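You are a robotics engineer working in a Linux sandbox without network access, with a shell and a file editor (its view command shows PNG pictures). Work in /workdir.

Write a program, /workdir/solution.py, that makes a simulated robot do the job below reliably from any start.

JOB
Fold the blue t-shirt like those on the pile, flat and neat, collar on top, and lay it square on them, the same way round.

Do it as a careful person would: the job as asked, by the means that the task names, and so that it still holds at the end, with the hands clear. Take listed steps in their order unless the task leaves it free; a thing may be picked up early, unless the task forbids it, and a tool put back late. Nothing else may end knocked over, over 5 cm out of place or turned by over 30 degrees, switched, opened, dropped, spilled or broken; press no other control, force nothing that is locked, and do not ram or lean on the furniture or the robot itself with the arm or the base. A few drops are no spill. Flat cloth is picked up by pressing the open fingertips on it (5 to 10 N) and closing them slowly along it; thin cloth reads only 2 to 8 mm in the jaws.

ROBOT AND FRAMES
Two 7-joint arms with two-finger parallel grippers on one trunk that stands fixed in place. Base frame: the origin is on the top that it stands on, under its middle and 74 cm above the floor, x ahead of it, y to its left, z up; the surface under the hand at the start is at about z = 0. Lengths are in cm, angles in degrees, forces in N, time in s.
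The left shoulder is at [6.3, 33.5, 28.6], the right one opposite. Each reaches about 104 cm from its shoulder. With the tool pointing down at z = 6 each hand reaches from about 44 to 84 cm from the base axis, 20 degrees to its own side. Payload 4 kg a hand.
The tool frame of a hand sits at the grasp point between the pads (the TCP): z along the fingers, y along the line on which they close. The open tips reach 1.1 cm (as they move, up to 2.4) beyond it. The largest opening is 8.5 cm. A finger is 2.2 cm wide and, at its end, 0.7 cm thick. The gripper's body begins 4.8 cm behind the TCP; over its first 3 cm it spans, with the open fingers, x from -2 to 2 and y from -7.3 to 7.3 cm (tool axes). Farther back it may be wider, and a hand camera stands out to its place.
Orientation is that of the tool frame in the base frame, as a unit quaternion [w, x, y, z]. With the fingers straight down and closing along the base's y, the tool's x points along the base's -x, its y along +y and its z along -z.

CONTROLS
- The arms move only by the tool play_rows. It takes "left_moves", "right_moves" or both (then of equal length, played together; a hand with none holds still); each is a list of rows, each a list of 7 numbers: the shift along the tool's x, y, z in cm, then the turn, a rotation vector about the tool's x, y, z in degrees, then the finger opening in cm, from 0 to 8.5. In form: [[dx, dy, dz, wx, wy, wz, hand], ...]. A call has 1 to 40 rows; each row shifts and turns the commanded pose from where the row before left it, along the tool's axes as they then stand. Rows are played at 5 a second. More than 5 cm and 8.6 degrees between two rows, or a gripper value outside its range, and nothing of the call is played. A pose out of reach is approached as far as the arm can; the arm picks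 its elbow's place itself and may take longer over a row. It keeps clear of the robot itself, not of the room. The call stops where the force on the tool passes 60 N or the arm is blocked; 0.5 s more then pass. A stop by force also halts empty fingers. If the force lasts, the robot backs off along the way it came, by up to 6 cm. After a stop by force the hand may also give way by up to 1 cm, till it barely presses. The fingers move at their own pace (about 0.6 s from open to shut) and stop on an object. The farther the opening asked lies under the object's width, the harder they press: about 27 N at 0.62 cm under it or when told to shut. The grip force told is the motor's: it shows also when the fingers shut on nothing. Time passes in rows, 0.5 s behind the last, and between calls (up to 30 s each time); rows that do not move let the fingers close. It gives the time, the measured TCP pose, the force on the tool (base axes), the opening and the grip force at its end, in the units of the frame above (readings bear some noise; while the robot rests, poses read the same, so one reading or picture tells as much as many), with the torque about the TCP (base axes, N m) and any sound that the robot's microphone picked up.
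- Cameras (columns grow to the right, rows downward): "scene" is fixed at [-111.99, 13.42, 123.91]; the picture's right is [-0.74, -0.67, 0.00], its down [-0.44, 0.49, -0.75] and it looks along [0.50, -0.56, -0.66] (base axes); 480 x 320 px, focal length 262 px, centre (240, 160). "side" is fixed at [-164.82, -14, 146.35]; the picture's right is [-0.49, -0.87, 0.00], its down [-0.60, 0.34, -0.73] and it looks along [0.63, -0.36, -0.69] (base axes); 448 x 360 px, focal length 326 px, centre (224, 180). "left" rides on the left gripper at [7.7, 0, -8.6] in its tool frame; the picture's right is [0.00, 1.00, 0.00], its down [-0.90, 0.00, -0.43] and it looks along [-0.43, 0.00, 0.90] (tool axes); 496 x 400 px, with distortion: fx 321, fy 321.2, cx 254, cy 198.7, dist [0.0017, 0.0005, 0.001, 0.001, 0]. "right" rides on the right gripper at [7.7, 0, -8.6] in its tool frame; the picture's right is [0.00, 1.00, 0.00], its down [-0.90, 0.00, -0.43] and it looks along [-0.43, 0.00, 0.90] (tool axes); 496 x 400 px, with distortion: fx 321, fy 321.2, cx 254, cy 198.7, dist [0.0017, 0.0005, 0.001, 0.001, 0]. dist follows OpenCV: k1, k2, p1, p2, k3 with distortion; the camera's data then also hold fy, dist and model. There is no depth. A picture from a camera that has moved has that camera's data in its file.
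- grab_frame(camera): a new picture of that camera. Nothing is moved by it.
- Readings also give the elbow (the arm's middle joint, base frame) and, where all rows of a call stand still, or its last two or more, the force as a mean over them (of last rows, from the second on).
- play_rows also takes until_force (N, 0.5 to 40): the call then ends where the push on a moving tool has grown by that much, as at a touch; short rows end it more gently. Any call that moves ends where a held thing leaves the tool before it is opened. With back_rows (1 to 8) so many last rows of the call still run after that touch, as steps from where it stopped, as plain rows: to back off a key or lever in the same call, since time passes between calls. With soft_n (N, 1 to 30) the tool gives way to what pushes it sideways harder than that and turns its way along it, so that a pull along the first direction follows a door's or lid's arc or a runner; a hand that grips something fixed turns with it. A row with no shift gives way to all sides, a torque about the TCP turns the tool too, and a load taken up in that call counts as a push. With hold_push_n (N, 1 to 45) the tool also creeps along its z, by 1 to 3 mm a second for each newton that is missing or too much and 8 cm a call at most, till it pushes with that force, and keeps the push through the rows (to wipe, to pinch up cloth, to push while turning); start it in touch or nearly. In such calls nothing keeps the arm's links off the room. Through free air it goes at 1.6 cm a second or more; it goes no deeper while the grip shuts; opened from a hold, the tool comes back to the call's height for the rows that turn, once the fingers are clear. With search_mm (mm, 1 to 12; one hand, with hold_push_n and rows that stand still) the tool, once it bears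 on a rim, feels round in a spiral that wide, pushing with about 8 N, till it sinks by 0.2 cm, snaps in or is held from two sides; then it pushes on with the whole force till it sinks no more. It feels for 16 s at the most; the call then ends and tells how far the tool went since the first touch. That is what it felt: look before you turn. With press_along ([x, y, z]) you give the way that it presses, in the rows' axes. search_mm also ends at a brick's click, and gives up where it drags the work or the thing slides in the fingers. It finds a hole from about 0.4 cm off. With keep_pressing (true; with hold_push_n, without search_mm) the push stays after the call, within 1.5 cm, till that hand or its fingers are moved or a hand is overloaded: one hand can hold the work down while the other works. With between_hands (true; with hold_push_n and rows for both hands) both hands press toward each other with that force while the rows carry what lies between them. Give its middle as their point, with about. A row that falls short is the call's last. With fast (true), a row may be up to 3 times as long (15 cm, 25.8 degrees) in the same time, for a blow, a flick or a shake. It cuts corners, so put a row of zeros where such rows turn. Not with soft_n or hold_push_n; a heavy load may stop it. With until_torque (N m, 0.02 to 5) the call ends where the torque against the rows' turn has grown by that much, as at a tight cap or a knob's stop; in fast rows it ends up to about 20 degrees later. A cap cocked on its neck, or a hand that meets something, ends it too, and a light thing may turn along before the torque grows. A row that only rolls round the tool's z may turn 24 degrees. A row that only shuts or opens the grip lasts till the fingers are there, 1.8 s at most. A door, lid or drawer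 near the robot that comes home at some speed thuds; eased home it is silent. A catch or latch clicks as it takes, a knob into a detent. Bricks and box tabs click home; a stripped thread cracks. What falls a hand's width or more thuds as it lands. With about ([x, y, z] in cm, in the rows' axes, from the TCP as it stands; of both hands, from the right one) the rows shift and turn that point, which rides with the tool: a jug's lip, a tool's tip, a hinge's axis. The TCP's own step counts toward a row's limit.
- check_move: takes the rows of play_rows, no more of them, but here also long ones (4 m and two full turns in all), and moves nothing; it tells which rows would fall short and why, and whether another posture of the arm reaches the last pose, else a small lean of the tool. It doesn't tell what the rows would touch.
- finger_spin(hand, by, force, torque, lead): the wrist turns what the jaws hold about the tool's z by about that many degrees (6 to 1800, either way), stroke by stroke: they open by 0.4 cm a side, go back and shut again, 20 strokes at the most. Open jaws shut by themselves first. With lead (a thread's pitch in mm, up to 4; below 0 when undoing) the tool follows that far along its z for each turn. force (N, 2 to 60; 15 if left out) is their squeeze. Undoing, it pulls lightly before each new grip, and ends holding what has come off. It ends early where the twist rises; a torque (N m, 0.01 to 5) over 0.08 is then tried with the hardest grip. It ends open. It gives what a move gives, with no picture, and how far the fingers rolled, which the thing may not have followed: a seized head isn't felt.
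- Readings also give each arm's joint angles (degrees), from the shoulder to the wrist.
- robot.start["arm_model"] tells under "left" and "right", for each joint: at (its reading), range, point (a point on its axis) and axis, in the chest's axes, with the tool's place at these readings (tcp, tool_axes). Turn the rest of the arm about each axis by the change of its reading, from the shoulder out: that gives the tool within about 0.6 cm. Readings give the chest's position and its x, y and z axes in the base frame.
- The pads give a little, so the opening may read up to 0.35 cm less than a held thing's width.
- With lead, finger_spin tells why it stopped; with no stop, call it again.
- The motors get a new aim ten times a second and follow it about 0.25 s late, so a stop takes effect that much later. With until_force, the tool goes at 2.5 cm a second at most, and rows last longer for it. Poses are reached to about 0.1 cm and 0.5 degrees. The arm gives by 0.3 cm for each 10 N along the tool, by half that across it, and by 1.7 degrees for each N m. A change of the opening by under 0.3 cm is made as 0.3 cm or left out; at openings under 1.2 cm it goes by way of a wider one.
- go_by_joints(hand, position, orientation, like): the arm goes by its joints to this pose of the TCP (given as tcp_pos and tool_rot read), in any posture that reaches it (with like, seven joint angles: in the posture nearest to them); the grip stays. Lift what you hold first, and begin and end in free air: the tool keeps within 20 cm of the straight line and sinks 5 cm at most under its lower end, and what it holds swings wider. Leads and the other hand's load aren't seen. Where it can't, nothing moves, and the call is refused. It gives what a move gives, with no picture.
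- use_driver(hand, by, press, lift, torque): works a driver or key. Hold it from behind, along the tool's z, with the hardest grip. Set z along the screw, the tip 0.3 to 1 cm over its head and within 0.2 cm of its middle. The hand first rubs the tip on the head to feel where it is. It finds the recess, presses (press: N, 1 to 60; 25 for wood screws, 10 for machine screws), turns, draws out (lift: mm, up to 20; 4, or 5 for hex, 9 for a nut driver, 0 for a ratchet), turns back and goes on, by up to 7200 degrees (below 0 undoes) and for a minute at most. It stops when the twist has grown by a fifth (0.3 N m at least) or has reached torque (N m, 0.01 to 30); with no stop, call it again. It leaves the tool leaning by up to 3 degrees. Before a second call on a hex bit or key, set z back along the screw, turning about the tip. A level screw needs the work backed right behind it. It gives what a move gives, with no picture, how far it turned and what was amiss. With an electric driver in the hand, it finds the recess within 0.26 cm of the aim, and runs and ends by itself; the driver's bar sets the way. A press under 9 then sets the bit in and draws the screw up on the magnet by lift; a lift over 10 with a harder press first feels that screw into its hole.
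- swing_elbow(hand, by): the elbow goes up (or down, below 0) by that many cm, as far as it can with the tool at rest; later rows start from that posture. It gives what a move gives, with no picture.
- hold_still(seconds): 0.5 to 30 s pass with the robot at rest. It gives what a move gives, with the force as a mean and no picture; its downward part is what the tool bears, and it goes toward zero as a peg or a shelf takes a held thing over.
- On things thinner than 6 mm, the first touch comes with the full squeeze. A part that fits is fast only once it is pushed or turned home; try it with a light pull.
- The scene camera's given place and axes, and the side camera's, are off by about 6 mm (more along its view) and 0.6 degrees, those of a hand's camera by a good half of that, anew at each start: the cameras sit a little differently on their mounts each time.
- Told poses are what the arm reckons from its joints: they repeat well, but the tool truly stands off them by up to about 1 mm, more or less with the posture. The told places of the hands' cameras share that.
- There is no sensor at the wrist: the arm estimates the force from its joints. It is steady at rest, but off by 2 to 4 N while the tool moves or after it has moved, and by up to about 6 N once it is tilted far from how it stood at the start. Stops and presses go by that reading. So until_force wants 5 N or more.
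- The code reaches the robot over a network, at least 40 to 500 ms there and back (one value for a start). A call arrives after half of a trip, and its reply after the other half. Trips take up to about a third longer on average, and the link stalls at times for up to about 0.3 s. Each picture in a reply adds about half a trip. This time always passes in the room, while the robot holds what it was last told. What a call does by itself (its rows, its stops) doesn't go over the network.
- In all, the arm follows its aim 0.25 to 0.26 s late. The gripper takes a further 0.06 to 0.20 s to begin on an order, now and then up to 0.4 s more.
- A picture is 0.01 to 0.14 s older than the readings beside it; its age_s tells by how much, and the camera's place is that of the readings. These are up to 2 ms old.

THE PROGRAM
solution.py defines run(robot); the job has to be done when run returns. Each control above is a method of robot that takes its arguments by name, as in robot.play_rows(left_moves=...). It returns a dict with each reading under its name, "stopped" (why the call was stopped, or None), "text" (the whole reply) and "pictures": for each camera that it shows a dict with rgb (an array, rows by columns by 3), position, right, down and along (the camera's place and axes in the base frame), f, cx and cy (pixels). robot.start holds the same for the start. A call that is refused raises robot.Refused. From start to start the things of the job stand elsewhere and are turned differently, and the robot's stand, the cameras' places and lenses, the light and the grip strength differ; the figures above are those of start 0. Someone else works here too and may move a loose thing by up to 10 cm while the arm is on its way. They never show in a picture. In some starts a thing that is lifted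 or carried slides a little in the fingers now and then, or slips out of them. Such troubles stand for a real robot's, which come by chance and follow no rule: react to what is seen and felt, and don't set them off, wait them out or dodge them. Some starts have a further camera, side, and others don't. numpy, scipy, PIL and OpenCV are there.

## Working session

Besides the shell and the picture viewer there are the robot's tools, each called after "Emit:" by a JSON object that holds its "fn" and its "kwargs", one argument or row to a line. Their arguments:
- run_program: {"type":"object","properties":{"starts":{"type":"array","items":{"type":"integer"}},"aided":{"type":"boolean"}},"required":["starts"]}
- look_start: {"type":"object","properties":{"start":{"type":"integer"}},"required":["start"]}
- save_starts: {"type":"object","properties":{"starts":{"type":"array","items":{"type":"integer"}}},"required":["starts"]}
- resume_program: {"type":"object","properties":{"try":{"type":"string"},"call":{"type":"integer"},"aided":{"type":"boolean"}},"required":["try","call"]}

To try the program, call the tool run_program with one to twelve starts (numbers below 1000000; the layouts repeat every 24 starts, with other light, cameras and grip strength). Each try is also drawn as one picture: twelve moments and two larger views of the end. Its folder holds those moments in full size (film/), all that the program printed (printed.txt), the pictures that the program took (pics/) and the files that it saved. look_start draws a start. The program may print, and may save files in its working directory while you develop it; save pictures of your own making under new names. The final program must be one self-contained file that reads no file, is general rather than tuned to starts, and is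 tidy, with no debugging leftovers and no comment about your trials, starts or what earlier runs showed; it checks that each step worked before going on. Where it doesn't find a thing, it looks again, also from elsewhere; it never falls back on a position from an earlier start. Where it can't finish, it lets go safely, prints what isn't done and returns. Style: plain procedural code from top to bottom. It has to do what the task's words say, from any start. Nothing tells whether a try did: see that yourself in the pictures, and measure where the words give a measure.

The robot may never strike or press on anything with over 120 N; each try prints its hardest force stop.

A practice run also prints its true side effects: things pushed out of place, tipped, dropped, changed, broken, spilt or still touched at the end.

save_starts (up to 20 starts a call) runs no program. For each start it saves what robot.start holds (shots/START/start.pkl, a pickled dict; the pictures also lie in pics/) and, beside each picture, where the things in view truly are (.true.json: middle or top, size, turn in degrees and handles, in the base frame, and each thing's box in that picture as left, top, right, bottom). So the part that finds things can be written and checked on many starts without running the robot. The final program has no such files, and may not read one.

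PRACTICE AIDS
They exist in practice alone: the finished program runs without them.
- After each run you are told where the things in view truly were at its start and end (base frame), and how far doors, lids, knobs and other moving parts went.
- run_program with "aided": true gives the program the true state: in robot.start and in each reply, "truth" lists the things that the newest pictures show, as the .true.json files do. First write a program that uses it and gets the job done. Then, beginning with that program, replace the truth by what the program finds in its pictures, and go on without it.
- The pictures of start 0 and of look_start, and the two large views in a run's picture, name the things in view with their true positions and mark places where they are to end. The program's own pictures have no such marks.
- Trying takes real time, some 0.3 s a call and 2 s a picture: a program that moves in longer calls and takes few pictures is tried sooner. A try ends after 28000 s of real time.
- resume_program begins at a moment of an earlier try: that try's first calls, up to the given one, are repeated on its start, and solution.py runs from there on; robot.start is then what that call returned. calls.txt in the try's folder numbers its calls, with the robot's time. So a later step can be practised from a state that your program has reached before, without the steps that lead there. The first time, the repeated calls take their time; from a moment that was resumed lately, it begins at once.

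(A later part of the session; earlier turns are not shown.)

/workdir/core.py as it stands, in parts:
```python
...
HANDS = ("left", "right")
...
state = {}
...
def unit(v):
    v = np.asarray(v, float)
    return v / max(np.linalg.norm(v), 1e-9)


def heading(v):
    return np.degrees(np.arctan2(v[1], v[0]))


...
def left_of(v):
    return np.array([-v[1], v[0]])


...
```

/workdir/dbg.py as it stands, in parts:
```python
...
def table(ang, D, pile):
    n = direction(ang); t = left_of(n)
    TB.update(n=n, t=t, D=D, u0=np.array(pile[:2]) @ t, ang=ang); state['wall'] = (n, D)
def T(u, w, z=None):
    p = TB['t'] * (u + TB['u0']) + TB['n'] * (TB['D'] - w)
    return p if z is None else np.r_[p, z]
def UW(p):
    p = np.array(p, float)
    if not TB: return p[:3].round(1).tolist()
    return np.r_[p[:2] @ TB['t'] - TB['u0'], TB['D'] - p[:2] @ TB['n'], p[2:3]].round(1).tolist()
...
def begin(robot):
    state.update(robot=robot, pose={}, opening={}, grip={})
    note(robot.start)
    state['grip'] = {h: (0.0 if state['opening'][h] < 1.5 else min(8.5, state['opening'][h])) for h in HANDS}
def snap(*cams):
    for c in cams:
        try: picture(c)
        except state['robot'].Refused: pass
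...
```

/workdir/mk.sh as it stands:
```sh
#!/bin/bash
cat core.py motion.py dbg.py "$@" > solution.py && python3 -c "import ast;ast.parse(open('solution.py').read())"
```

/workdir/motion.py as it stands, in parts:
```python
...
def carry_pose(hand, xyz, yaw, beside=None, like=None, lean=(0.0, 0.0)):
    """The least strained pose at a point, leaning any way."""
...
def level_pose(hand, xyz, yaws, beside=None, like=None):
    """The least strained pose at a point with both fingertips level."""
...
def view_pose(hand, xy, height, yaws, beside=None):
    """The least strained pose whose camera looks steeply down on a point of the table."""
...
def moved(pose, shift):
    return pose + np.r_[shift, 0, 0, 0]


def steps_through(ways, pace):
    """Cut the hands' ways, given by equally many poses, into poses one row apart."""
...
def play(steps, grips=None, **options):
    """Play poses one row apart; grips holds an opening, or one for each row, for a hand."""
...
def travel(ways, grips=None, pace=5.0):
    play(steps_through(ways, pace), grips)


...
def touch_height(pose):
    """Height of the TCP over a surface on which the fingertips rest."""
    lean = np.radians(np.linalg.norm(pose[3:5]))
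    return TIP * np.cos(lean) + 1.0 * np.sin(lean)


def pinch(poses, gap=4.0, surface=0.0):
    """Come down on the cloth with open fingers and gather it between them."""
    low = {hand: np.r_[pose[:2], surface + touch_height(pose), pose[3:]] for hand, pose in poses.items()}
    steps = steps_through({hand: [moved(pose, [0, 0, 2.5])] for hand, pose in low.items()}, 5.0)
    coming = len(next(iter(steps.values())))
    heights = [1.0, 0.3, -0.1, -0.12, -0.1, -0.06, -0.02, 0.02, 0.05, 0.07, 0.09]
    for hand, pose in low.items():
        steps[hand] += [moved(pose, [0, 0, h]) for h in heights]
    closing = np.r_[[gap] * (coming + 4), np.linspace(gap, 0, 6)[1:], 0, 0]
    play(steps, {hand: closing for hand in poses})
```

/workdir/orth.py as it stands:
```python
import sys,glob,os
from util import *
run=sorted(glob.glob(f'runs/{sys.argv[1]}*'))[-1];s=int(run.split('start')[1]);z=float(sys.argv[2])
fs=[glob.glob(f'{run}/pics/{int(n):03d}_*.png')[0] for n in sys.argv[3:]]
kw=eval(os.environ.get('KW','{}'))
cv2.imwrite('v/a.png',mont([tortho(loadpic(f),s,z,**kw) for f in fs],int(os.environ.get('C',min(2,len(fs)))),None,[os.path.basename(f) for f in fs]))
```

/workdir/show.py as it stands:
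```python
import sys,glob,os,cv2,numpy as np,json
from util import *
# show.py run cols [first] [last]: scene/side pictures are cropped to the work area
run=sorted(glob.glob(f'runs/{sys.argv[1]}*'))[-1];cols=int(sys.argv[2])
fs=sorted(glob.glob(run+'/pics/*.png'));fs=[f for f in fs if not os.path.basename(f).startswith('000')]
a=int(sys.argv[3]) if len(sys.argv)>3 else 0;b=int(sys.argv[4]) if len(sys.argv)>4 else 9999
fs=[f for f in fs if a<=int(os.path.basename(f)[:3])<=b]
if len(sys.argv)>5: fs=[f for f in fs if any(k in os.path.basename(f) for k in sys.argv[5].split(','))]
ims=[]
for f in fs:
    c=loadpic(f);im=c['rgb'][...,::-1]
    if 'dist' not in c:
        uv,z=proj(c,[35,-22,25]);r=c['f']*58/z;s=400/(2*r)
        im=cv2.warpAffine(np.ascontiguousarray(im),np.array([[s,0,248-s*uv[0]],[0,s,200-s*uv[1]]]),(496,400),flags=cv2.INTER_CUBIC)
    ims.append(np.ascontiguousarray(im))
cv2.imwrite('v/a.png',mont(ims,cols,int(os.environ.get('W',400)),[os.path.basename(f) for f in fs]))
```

View /workdir/v/a.png

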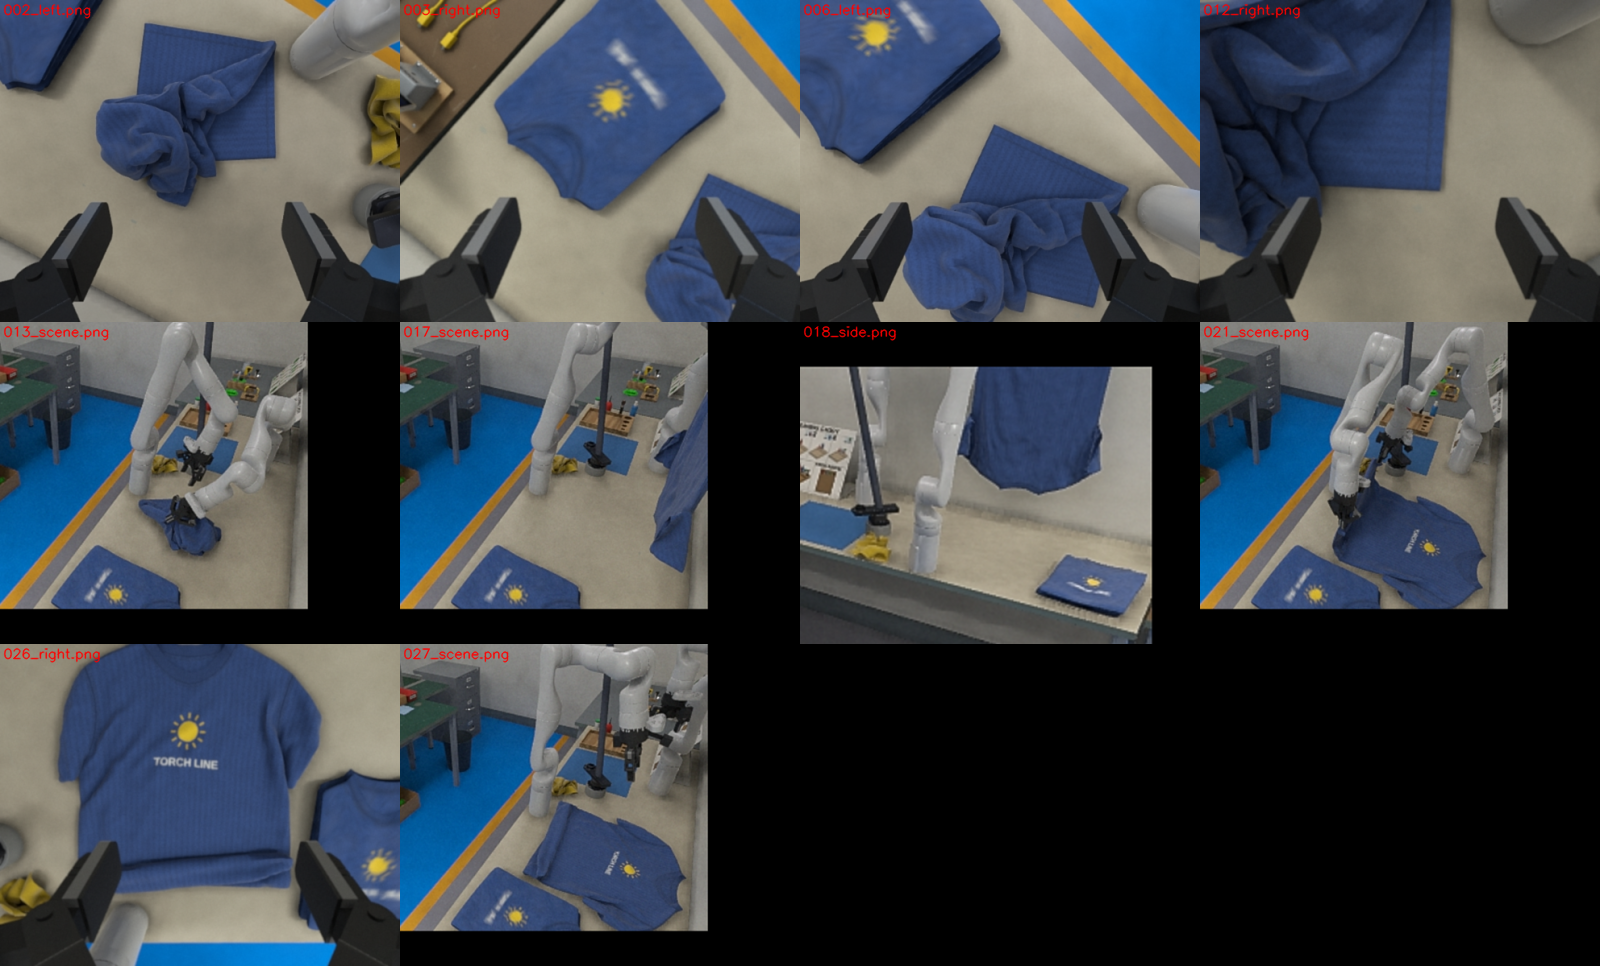

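```bash
cd /workdir; cat runs/010_start5/calls.txt | cut -c1-150; KW="dict(k=12,u0=-5,u1=85,w0=-3,w1=62)" python3 orth.py 010_start5 0.4 26
```

```text
1 2.4 s play_rows
2 2.5 s grab_frame
3 2.7 s grab_frame
4 6.4 s play_rows
5 6.5 s grab_frame
6 12.1 s play_rows
7 14.0 s play_rows
8 17.6 s play_rows
9 17.8 s grab_frame
10 18.0 s grab_frame
11 21.7 s play_rows
12 30.5 s play_rows
13 30.6 s grab_frame
14 30.8 s grab_frame
15 35.9 s play_rows
16 36.0 s grab_frame
17 38.1 s play_rows
18 39.6 s play_rows
19 43.0 s play_rows
20 43.2 s grab_frame
21 43.4 s grab_frame
```

View /workdir/v/a.png

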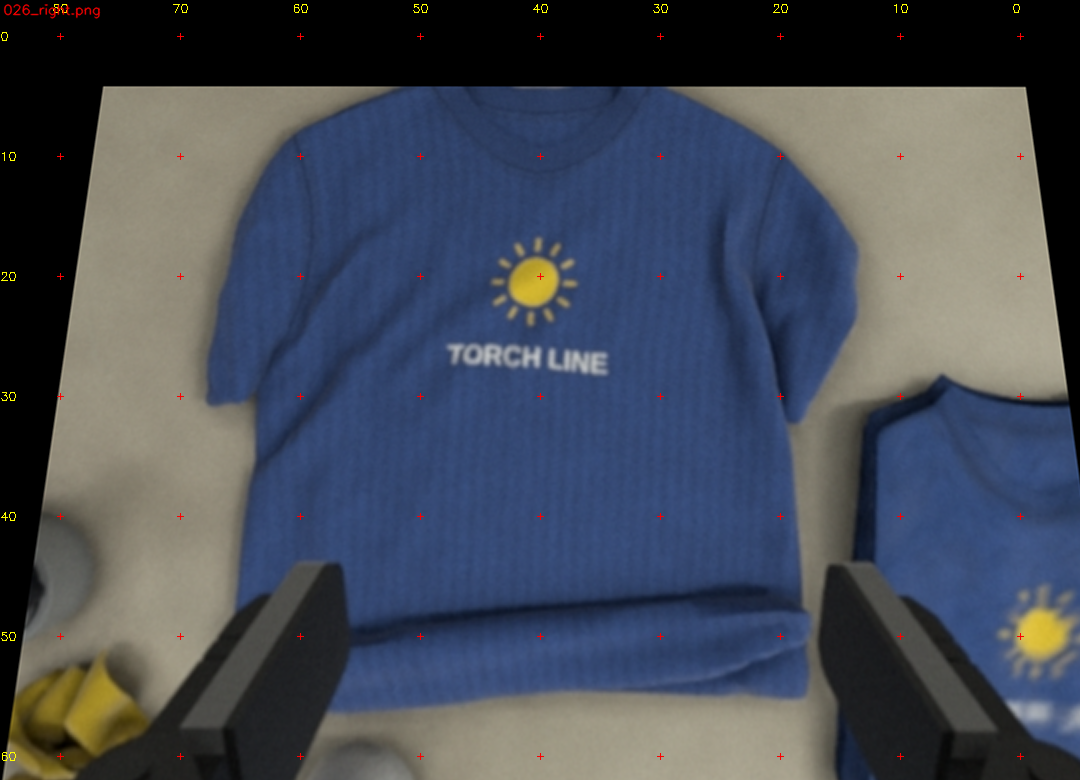

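```bash
cd /workdir; python3 - <<'EOF'
s=open('/workdir/motion.py').read()
a=s.index('def pinch(')
s=s[:a]+'''def pinch(poses, gap=4.0, surface=0.0, drift=None):
    """Come down on the cloth with open fingers and gather it; a hand may drift as it closes."""
    low = {hand: np.r_[pose[:2], surface + touch_height(pose), pose[3:]] for hand, pose in poses.items()}
    steps = steps_through({hand: [moved(pose, [0, 0, 2.5])] for hand, pose in low.items()}, 5.0)
    coming = len(next(iter(steps.values())))
    heights = [1.0, 0.3, -0.1, -0.12, -0.1, -0.06, -0.02, 0.02, 0.05, 0.07, 0.09]
    shut = np.array([0, 0, 0, 0, 0.2, 0.4, 0.6, 0.8, 1, 1, 1])
    for hand, pose in low.items():
        way = (drift or {}).get(hand, np.zeros(2))
        steps[hand] += [moved(pose, np.r_[way * s, h]) for s, h in zip(shut, heights)]
    play(steps, {hand: gap * (1 - np.r_[np.zeros(coming), shut]) for hand in poses})
'''
open('/workdir/motion.py','w').write(s)
EOF
cat > e2.py <<'EOF'


def run(robot):
    table(45, 44.125, (56.8, -60.3)); begin(robot)
    O = T(39.7, 2.3); Y = unit(T(40.6, 22.3) - O); X = -left_of(Y)
    S = lambda x, y, z: np.r_[O + x * X + y * Y, z]
    base = heading(X)
    print('base', base, UW(S(14, 8, 0)))
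    for side in (-1, 1):
        gl = level_pose('left', S(14 * side, 8.5, 2.4), [base])
        gr = level_pose('right', S(14 * side, 40, 2.4), [base, base + 180], gl, like=state['pose']['right'][5])
        travel({'left': [moved(gl, [0, 0, 10])], 'right': [moved(gr, [0, 0, 10])]}, {h: 4.0 for h in HANDS}, 8)
        pinch({'left': gl, 'right': gr}, drift={'left': 1.7 * Y, 'right': -1.7 * Y})
        ways = {'left': [], 'right': []}; l, r = gl, gr
        for d, z in [(2, 7), (9, 15), (19, 23)]:
            l = level_pose('left', S(side * (14 - d), 10.2, z), [gl[5]], r); r = level_pose('right', S(side * (14 - d), 38.3, z), [gr[5]], l)
            ways['left'].append(l); ways['right'].append(r)
        travel(ways, None, 4)
        snap('scene', 'side')
        ways = {'left': [], 'right': []}
        for d, z in [(19, 22), (9, 12), (2.5, 5.5), (0, 3.3)]:
            l = level_pose('left', S(side * (14 - d), 10.2, z), [gl[5]], r); r = level_pose('right', S(side * (14 - d), 38.3, z), [gr[5]], l)
            ways['left'].append(l); ways['right'].append(r)
        travel(ways, None, 3.5)
        k = np.array([.25, .5, .75, 1, 1])
        st = {'left': [moved(l, np.r_[-1.7 * Y * a, 0]) for a in k] + [moved(l, np.r_[-1.7 * Y, z]) for z in (3, 7, 11)],
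              'right': [moved(r, np.r_[1.7 * Y * a, 0]) for a in k] + [moved(r, np.r_[1.7 * Y, z]) for z in (3, 7, 11)]}
        play(st, {h: np.r_[4 * k, 4, 4, 4] for h in HANDS})
        snap('scene')
    pr = view_pose('right', T(40, 24), 58, [225])
    pl = carry_pose('left', T(72, 20, 40), gl[5], pr)
    travel({'left': [pl], 'right': [pr]}, {h: 8.5 for h in HANDS}, 9)
    snap('right', 'scene')
EOF
./mk.sh e2.py
```

```text
(no output)
```

Emit:
{"fn": "resume_program", "kwargs": {
  "try": "010_start5",
  "call": 19,
  "aided": true
}}

```text
start 5: the program ran to its end; ended at 77 s after 19 calls; force stops 0; side effects: none; picture: runs/011_start5/film.png
truly, at the start (base frame, cm): blue t-shirt middle [36.2, -25.6, 3.3], its own corners (two of the hem, then the upper outer ends) [[36.2, -47.4, 0.2], [17.9, -15.3, 0.2], [42.3, -14.1, 0.1], [46.3, -25.8, 0.1]], the middle of its top edge [39.7, -24.4, 7.3], 25% lying open; folded blue t-shirt middle [56.8, -60.3, 2.9], turned -48.0 degrees; folded blue t-shirt middle [58.0, -59.1, 0.9], turned -50.0 degrees
truly, at the end (base frame, cm): blue t-shirt middle [39.6, -19.1, 1.4], its own corners (two of the hem, then the upper outer ends) [[31.1, -13.3, 0.2], [40.5, -26.0, 1.7], [50.3, -11.1, 0.3], [45.3, -6.5, 0.8]], the middle of its top edge [57.0, -3.3, 0.2], 37% lying open
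s t=51.5] play  l:[45.1, 12.2, 22.8] [0, 0, 132] Fz-0.5 o0.41 r:[46.5, 40.3, 22.9] [1, 0, 312] Fz-0.1 o0.32
      J [50, 39, 20, 66, -13, 77, 16] dE4 c0 [-8, -3, -30, 125, -2, 57, 111] dE1 c0
   own [[64.6, 47.8, 1.3], [35.7, 34.5, 2.7], [40.4, 16.3, 3.3], [61.9, 22.1, 0.1]] neck [45.6, 4.7, 8.4] open 0.37 top 22.1
   own [[64.6, 47.8, 1.3], [35.4, 35.1, 2.1], [38.8, 16.4, 3.5], [61.9, 22.1, 0.1]] neck [46.8, 4.3, 8.5] open 0.37 top 22.1
[245s t=54.5] play  l:[26.2, 13.1, 3.4] [8, -9, 132] Fz1.8 o0.41 r:[27.5, 41.3, 3.2] [0, 1, 312] Fz1.8 o0.32
      J [46, 70, 16, 39, -18, 61, 13] dE2 c0 [-18, 36, -14, 123, 20, 24, 120] dE5 c0
[260s t=57.5] play  l:[26.2, 11.4, 14.1] [8, -9, 132] Fz1.2 o4.05 r:[27.5, 42.8, 14.3] [0, 0, 313] Fz-0.2 o4.0
      J [44, 64, 15, 31, -16, 74, 12] dE2 c9 [-26, 20, -22, 119, 11, 43, 129] dE5 c0
   own [[64.3, 47.8, 0.7], [35.6, 33.9, 1.7], [39.3, 16.3, 0.5], [61.9, 22.1, 0.1]] neck [39.2, 4.8, 0.2] open 0.54 top 5.2
[263s t=60.7] play  l:[54.0, 10.3, 12.4] [0, 0, 132] Fz-1.1 o4.05 r:[55.6, 41.6, 12.3] [20, -22, 313] Fz1.3 o4.0
      J [49, 35, 18, 96, -13, 51, 21] dE4 c0 [76, 21, -6, 136, 34, 49, 22] dE2 c0
[278s t=63.9] play  l:[54.1, 11.6, 2.6] [0, 0, 133] Fz6.4 o0.24 r:[55.3, 40.1, 2.8] [20, -22, 312] Fz8.2 o0.32
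      J [49, 45, 15, 99, -17, 38, 22] dE4 c0 [79, 40, 1, 137, 50, 31, 6] dE0 c0
[303s t=68.0] play  l:[35.2, 12.8, 22.6] [3, -4, 132] Fz-0.3 o0.24 r:[36.3, 40.7, 22.7] [0, 0, 313] Fz-0.8 o0.32
      J [47, 52, 18, 42, -16, 84, 13] dE3 c0 [-58, 16, -74, 117, 17, 60, 108] dE10 c0
   own [[42.9, 36.9, 13.0], [35.6, 33.9, 1.6], [39.4, 16.4, 0.5], [41.4, 17.0, 4.8]] neck [34.7, 7.5, 4.5] open 0.22 top 22.6
   own [[42.7, 37.1, 12.8], [35.6, 33.9, 1.6], [39.4, 16.4, 0.5], [40.5, 17.0, 4.6]] neck [35.2, 7.1, 4.6] open 0.22 top 22.6
[332s t=72.5] play  l:[54.2, 11.9, 3.4] [0, 0, 132] Fz0.1 o0.24 r:[55.5, 39.8, 3.5] [17, -19, 312] Fz3.2 o0.32
      J [49, 44, 15, 100, -17, 39, 23] dE4 c0 [66, 36, -10, 138, 56, 33, 3] dE4 c0
[346s t=74.8] play  l:[54.1, 10.1, 14.4] [0, 0, 132] Fz1.1 o4.05 r:[55.6, 41.7, 14.2] [17, -18, 313] Fz-0.2 o4.08
      J [48, 33, 18, 94, -12, 54, 21] dE4 c0 [57, 15, -22, 136, 34, 51, 27] dE4 c0
   own [[51.4, 31.5, 0.2], [35.8, 33.9, 1.7], [39.4, 16.4, 0.3], [46.2, 16.7, 0.8]] neck [40.2, 6.2, 0.2] open 0.37 top 6.3
[351s t=76.9] play  l:[71.9, 20.0, 40.0] [0, 0, 132] Fz-0.3 o8.53 r:[39.9, 29.7, 47.8] [10, 11, 225] Fz-0.4 o8.53
      J [65, -2, 13, 92, 0, 90, -4] dE1 c0 [22, -1, 8, 78, -8, 90, 30] dE1 c0
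```

```bash
cd /workdir; python3 show.py 011 4
```

```text
(no output)
```

View /workdir/v/a.png

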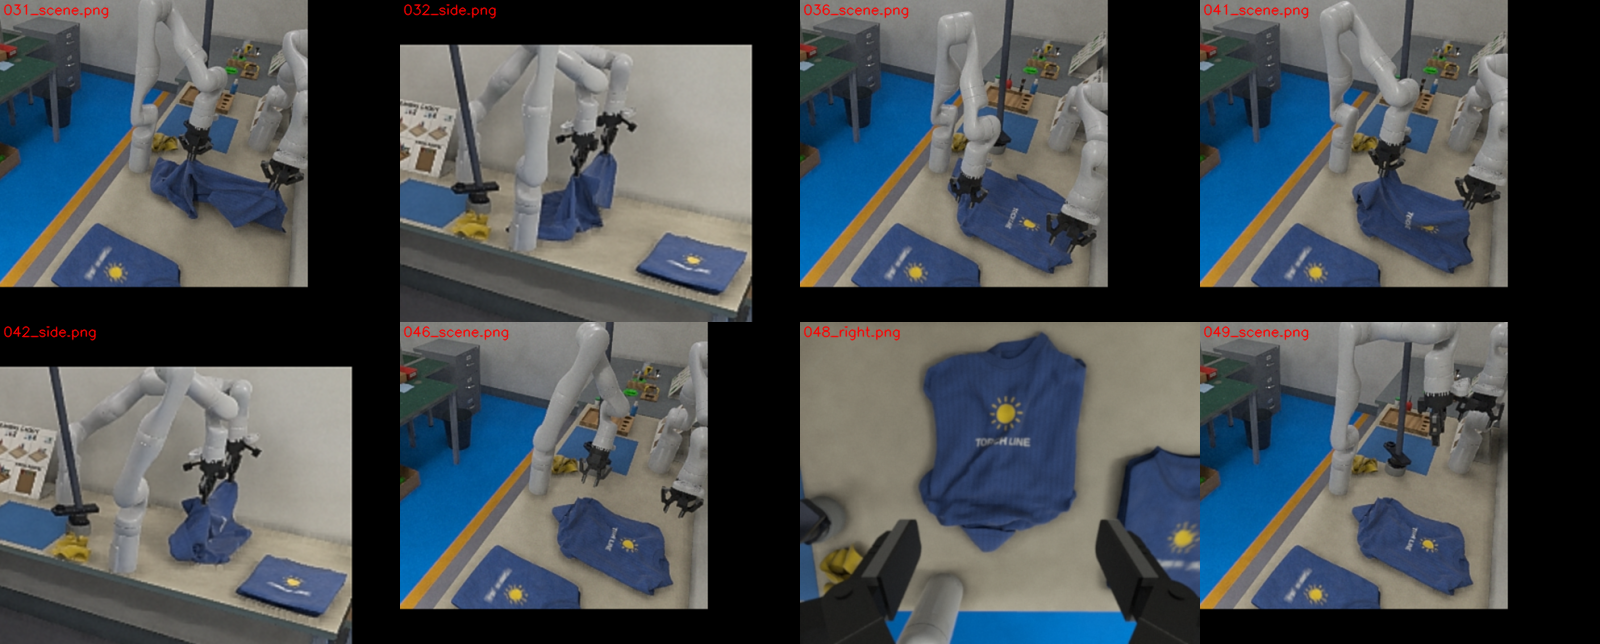

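```bash
cd /workdir; KW="dict(k=14,u0=10,u1=68,w0=-2,w1=62)" python3 orth.py 011 1.5 48; cp v/a.png v/b.png; W=800 python3 show.py 011 2 31 42; head -8 runs/011_start5/printed.txt | cut -c1-250
```

```text
base 132.42342816973115 [54.0, 9.7, 0.0]
[195s t=45.8] play  l:[26.1, 11.4, 12.4] [8, -9, 132] Fz0.1 o4.05 r:[27.5, 42.9, 12.4] [0, 0, 313] Fz0.8 o4.05
      J [44, 65, 16, 32, -17, 72, 12] dE2 c8 [-23, 22, -18, 120, 10, 40, 131] dE4 c0
[212s t=49.0] play  l:[26.1, 13.1, 2.8] [9, -9, 133] Fz1.9 o0.41 r:[27.4, 41.4, 2.6] [0, 0, 312] Fz6.9 o0.32
      J [47, 70, 17, 41, -19, 59, 13] dE3 c0 [-15, 36, -11, 124, 18, 22, 121] dE4 c0
[228s t=51.5] play  l:[45.1, 12.2, 22.8] [0, 0, 132] Fz-0.5 o0.41 r:[46.5, 40.3, 22.9] [1, 0, 312] Fz-0.1 o0.32
      J [50, 39, 20, 66, -13, 77, 16] dE4 c0 [-8, -3, -30, 125, -2, 57, 111] dE1 c0
   own [[64.6, 47.8, 1.3], [35.7, 34.5, 2.7], [40.4, 16.3, 3.3], [61.9, 22.1, 0.1]] neck [45.6, 4.7, 8.4] open 0.37 top 22.1
```

View /workdir/v/b.png

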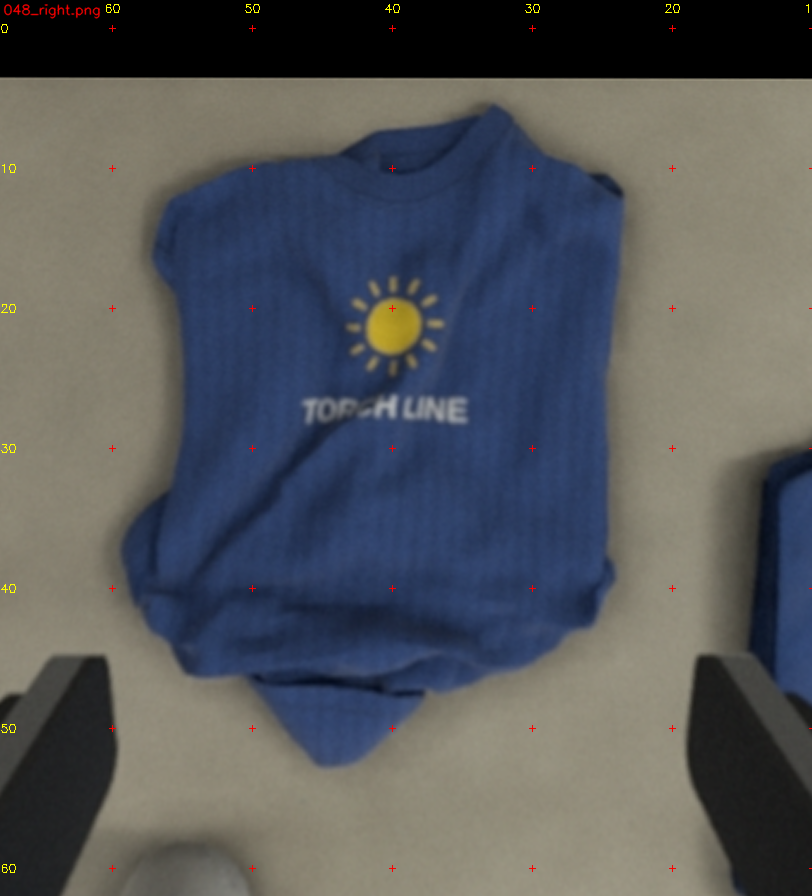

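View /workdir/v/a.png

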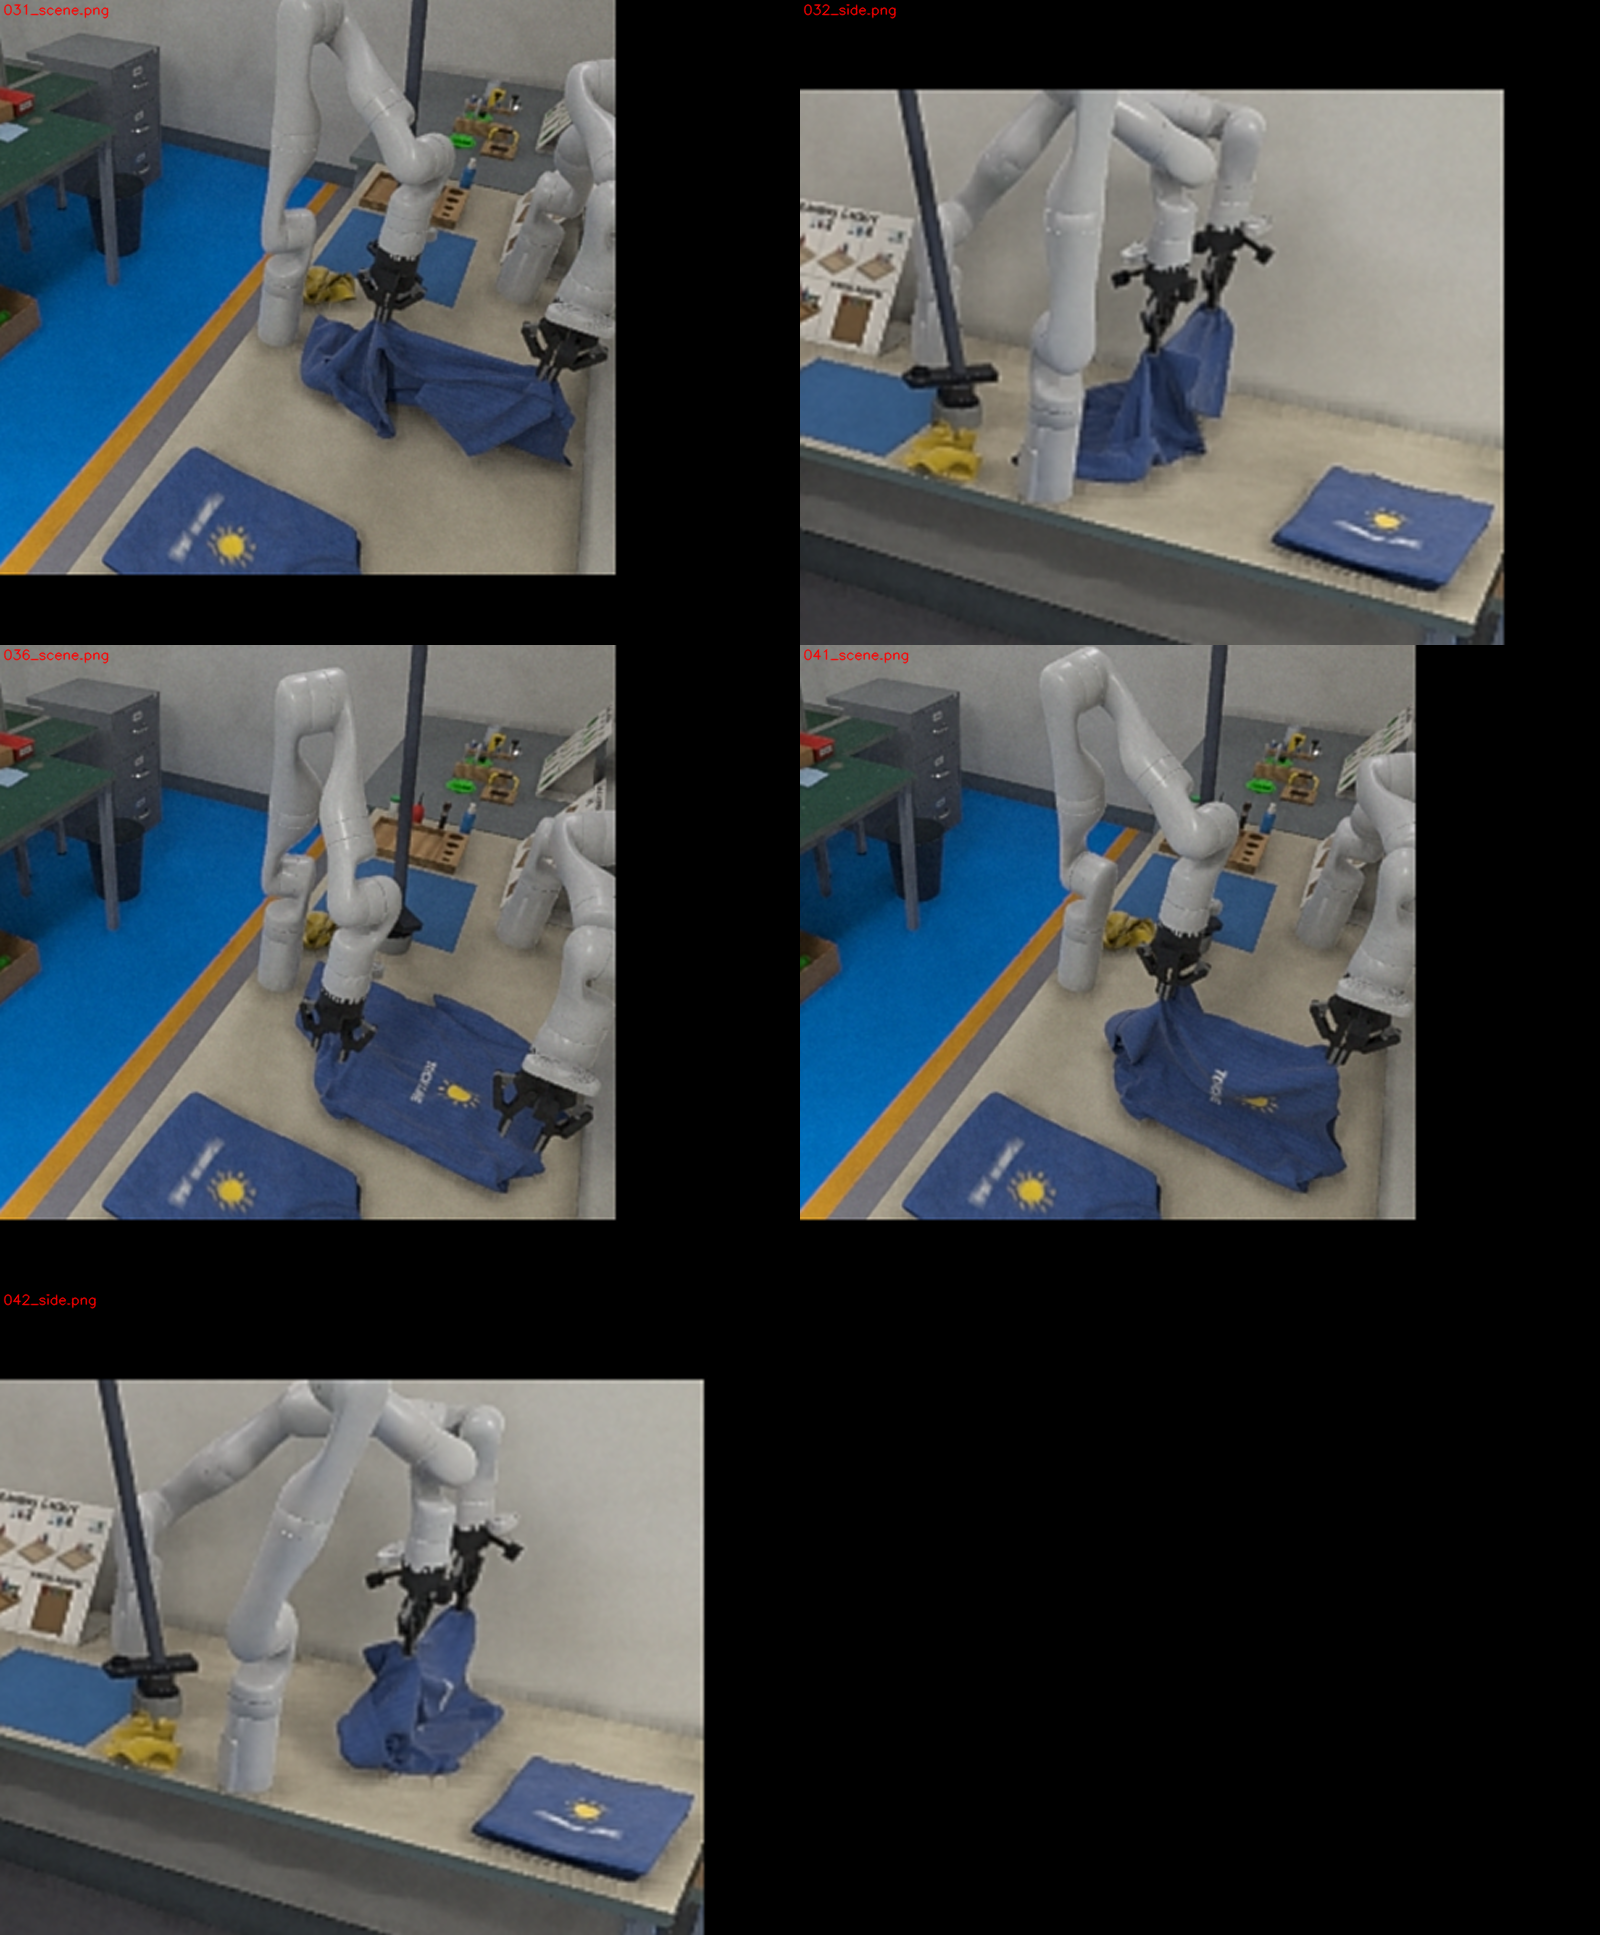

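```bash
cd /workdir; cat runs/009_start24/calls.txt | tail -28 | tr '\n' ';'; cut -c1-200 runs/009_start24/printed.txt | grep -v '^   J'; ls runs/008_start24/pics runs/009_start24/pics; W=400 python3 show.py 008 4; cp v/a.png v/b.png; python3 show.py 009 4
```

```text
48 95.0 s play_rows;49 96.2 s play_rows;50 99.5 s play_rows;51 105.4 s play_rows;52 105.5 s grab_frame;53 105.6 s grab_frame;54 113.0 s go_by_joints;55 114.8 s play_rows;56 118.5 s play_rows;57 121.6 s play_rows;58 122.8 s play_rows;59 127.0 s play_rows;60 127.1 s grab_frame;61 131.0 s play_rows;62 131.1 s grab_frame;63 134.3 s play_rows;64 134.4 s grab_frame;65 134.6 s grab_frame;66 140.6 s play_rows;67 140.7 s grab_frame;68 140.9 s grab_frame;69 145.3 s play_rows;70 145.4 s grab_frame;71 146.7 s play_rows;72 148.0 s play_rows;73 151.4 s play_rows;74 151.6 s grab_frame;75 151.7 s grab_frame;[7s t=113.0] joints  l:[72.1, 19.9, 35.0] Fz-0.2 o2.48 r:[24.9, 28.0, 25.0] Fz-0.6 o2.48
[12s t=114.8] go  l:[72.1, 19.9, 35.0] Fz-0.2 o2.48 r:[19.3, 27.8, 3.8] Fz-1.0 o4.0
[47s t=118.5] qpinch  l:[72.1, 19.9, 35.0] Fz-0.1 o2.48 r:[19.4, 27.6, 2.8] Fz5.5 o0.24
[72s t=121.6] go  l:[72.1, 19.9, 35.0] Fz-0.2 o2.48 r:[36.9, 26.1, 3.6] Fz-0.1 o0.2
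[82s t=122.8] release  l:[72.1, 19.9, 35.0] Fz-0.1 o2.48 r:[36.9, 26.1, 3.6] Fz-0.2 o2.52
[100s t=127.0] go  l:[72.1, 19.9, 35.0] Fz-0.2 o2.48 r:[41.7, 47.0, 4.0] Fz0.0 o4.0
   own [[32.2, 28.5, 0.5], [46.6, 30.2, 1.8], [44.3, 16.8, 2.8], [33.0, 25.5, 1.7]] neck [41.6, 11.3, 0.2] open 0.31 top 7.9
[128s t=131.0] qpinch  l:[72.1, 19.9, 35.0] Fz-0.3 o2.48 r:[41.6, 47.0, 2.8] Fz2.9 o0.2
   own [[32.2, 28.5, 0.5], [46.5, 30.3, 1.8], [44.3, 16.8, 2.8], [33.0, 25.5, 1.7]] neck [41.6, 11.3, 0.2] open 0.31 top 7.8
[158s t=134.3] go  l:[72.1, 19.9, 35.0] Fz0.0 o2.48 r:[41.4, 28.1, 44.9] Fz-1.9 o0.2
   own [[33.7, 27.3, 13.9], [44.5, 26.9, 10.5], [46.0, 21.0, 0.1], [44.1, 33.3, 0.1]] neck [39.2, 18.8, 0.2] open 0.11 top 43.5
   own [[33.6, 27.5, 13.9], [44.3, 27.2, 10.5], [46.0, 21.0, 0.1], [44.1, 33.3, 0.1]] neck [39.2, 18.8, 0.2] open 0.11 top 43.5
[203s t=140.6] go  l:[72.1, 19.9, 35.0] Fz0.0 o2.48 r:[0.0, 28.0, 48.1] Fz-1.8 o0.2
   own [[4.5, 32.3, 15.8], [-2.8, 25.8, 12.8], [-7.4, 21.7, 0.1], [7.5, 18.1, 3.9]] neck [4.9, 27.0, 0.4] open 0.11 top 46.8
   own [[4.4, 32.3, 15.8], [-2.8, 25.8, 12.8], [-7.4, 21.7, 0.1], [7.7, 18.8, 3.8]] neck [4.9, 27.0, 0.4] open 0.11 top 46.8
[246s t=145.3] go  l:[72.1, 19.9, 35.0] Fz-0.1 o2.48 r:[0.3, 65.1, 8.6] Fz0.6 o0.2
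   own [[4.9, 42.3, 5.6], [-4.2, 33.4, 8.4], [-6.9, 24.8, 1.0], [15.9, 26.0, 1.9]] neck [4.3, 26.7, 0.5] open 0.27 top 11.0
[257s t=146.7] release  l:[72.1, 19.9, 35.0] Fz-0.1 o2.48 r:[0.3, 65.0, 8.6] Fz0.2 o2.52
[262s t=148.0] go  l:[72.1, 19.9, 35.0] Fz-0.1 o2.48 r:[-0.0, 65.0, 20.0] Fz0.0 o2.52
[264s t=151.4] go  l:[72.1, 19.9, 35.0] Fz0.0 o2.48 r:[-0.1, 48.4, 39.0] Fz-0.7 o2.52
   own [[4.9, 42.2, 5.6], [-4.5, 33.0, 8.2], [-6.8, 24.8, 0.4], [16.1, 25.8, 1.8]] neck [4.2, 26.8, 0.4] open 0.27 top 11.0
runs/008_start24/pics:
045_scene.json
045_scene.png
048_left.json
048_left.png
049_right.json
049_right.png
053_left.json
053_left.png
054_right.json
054_right.png
056_left.json
056_left.png
057_right.json
057_right.png
062_scene.json
062_scene.png
072_right.json
072_right.png
073_scene.json
073_scene.png

runs/009_start24/pics:
074_scene.json
074_scene.png
083_scene.json
083_scene.png
085_right.json
085_right.png
088_scene.json
088_scene.png
089_left.json
089_left.png
091_scene.json
091_scene.png
092_side.json
092_side.png
094_scene.json
094_scene.png
098_right.json
098_right.png
099_scene.json
099_scene.png
```

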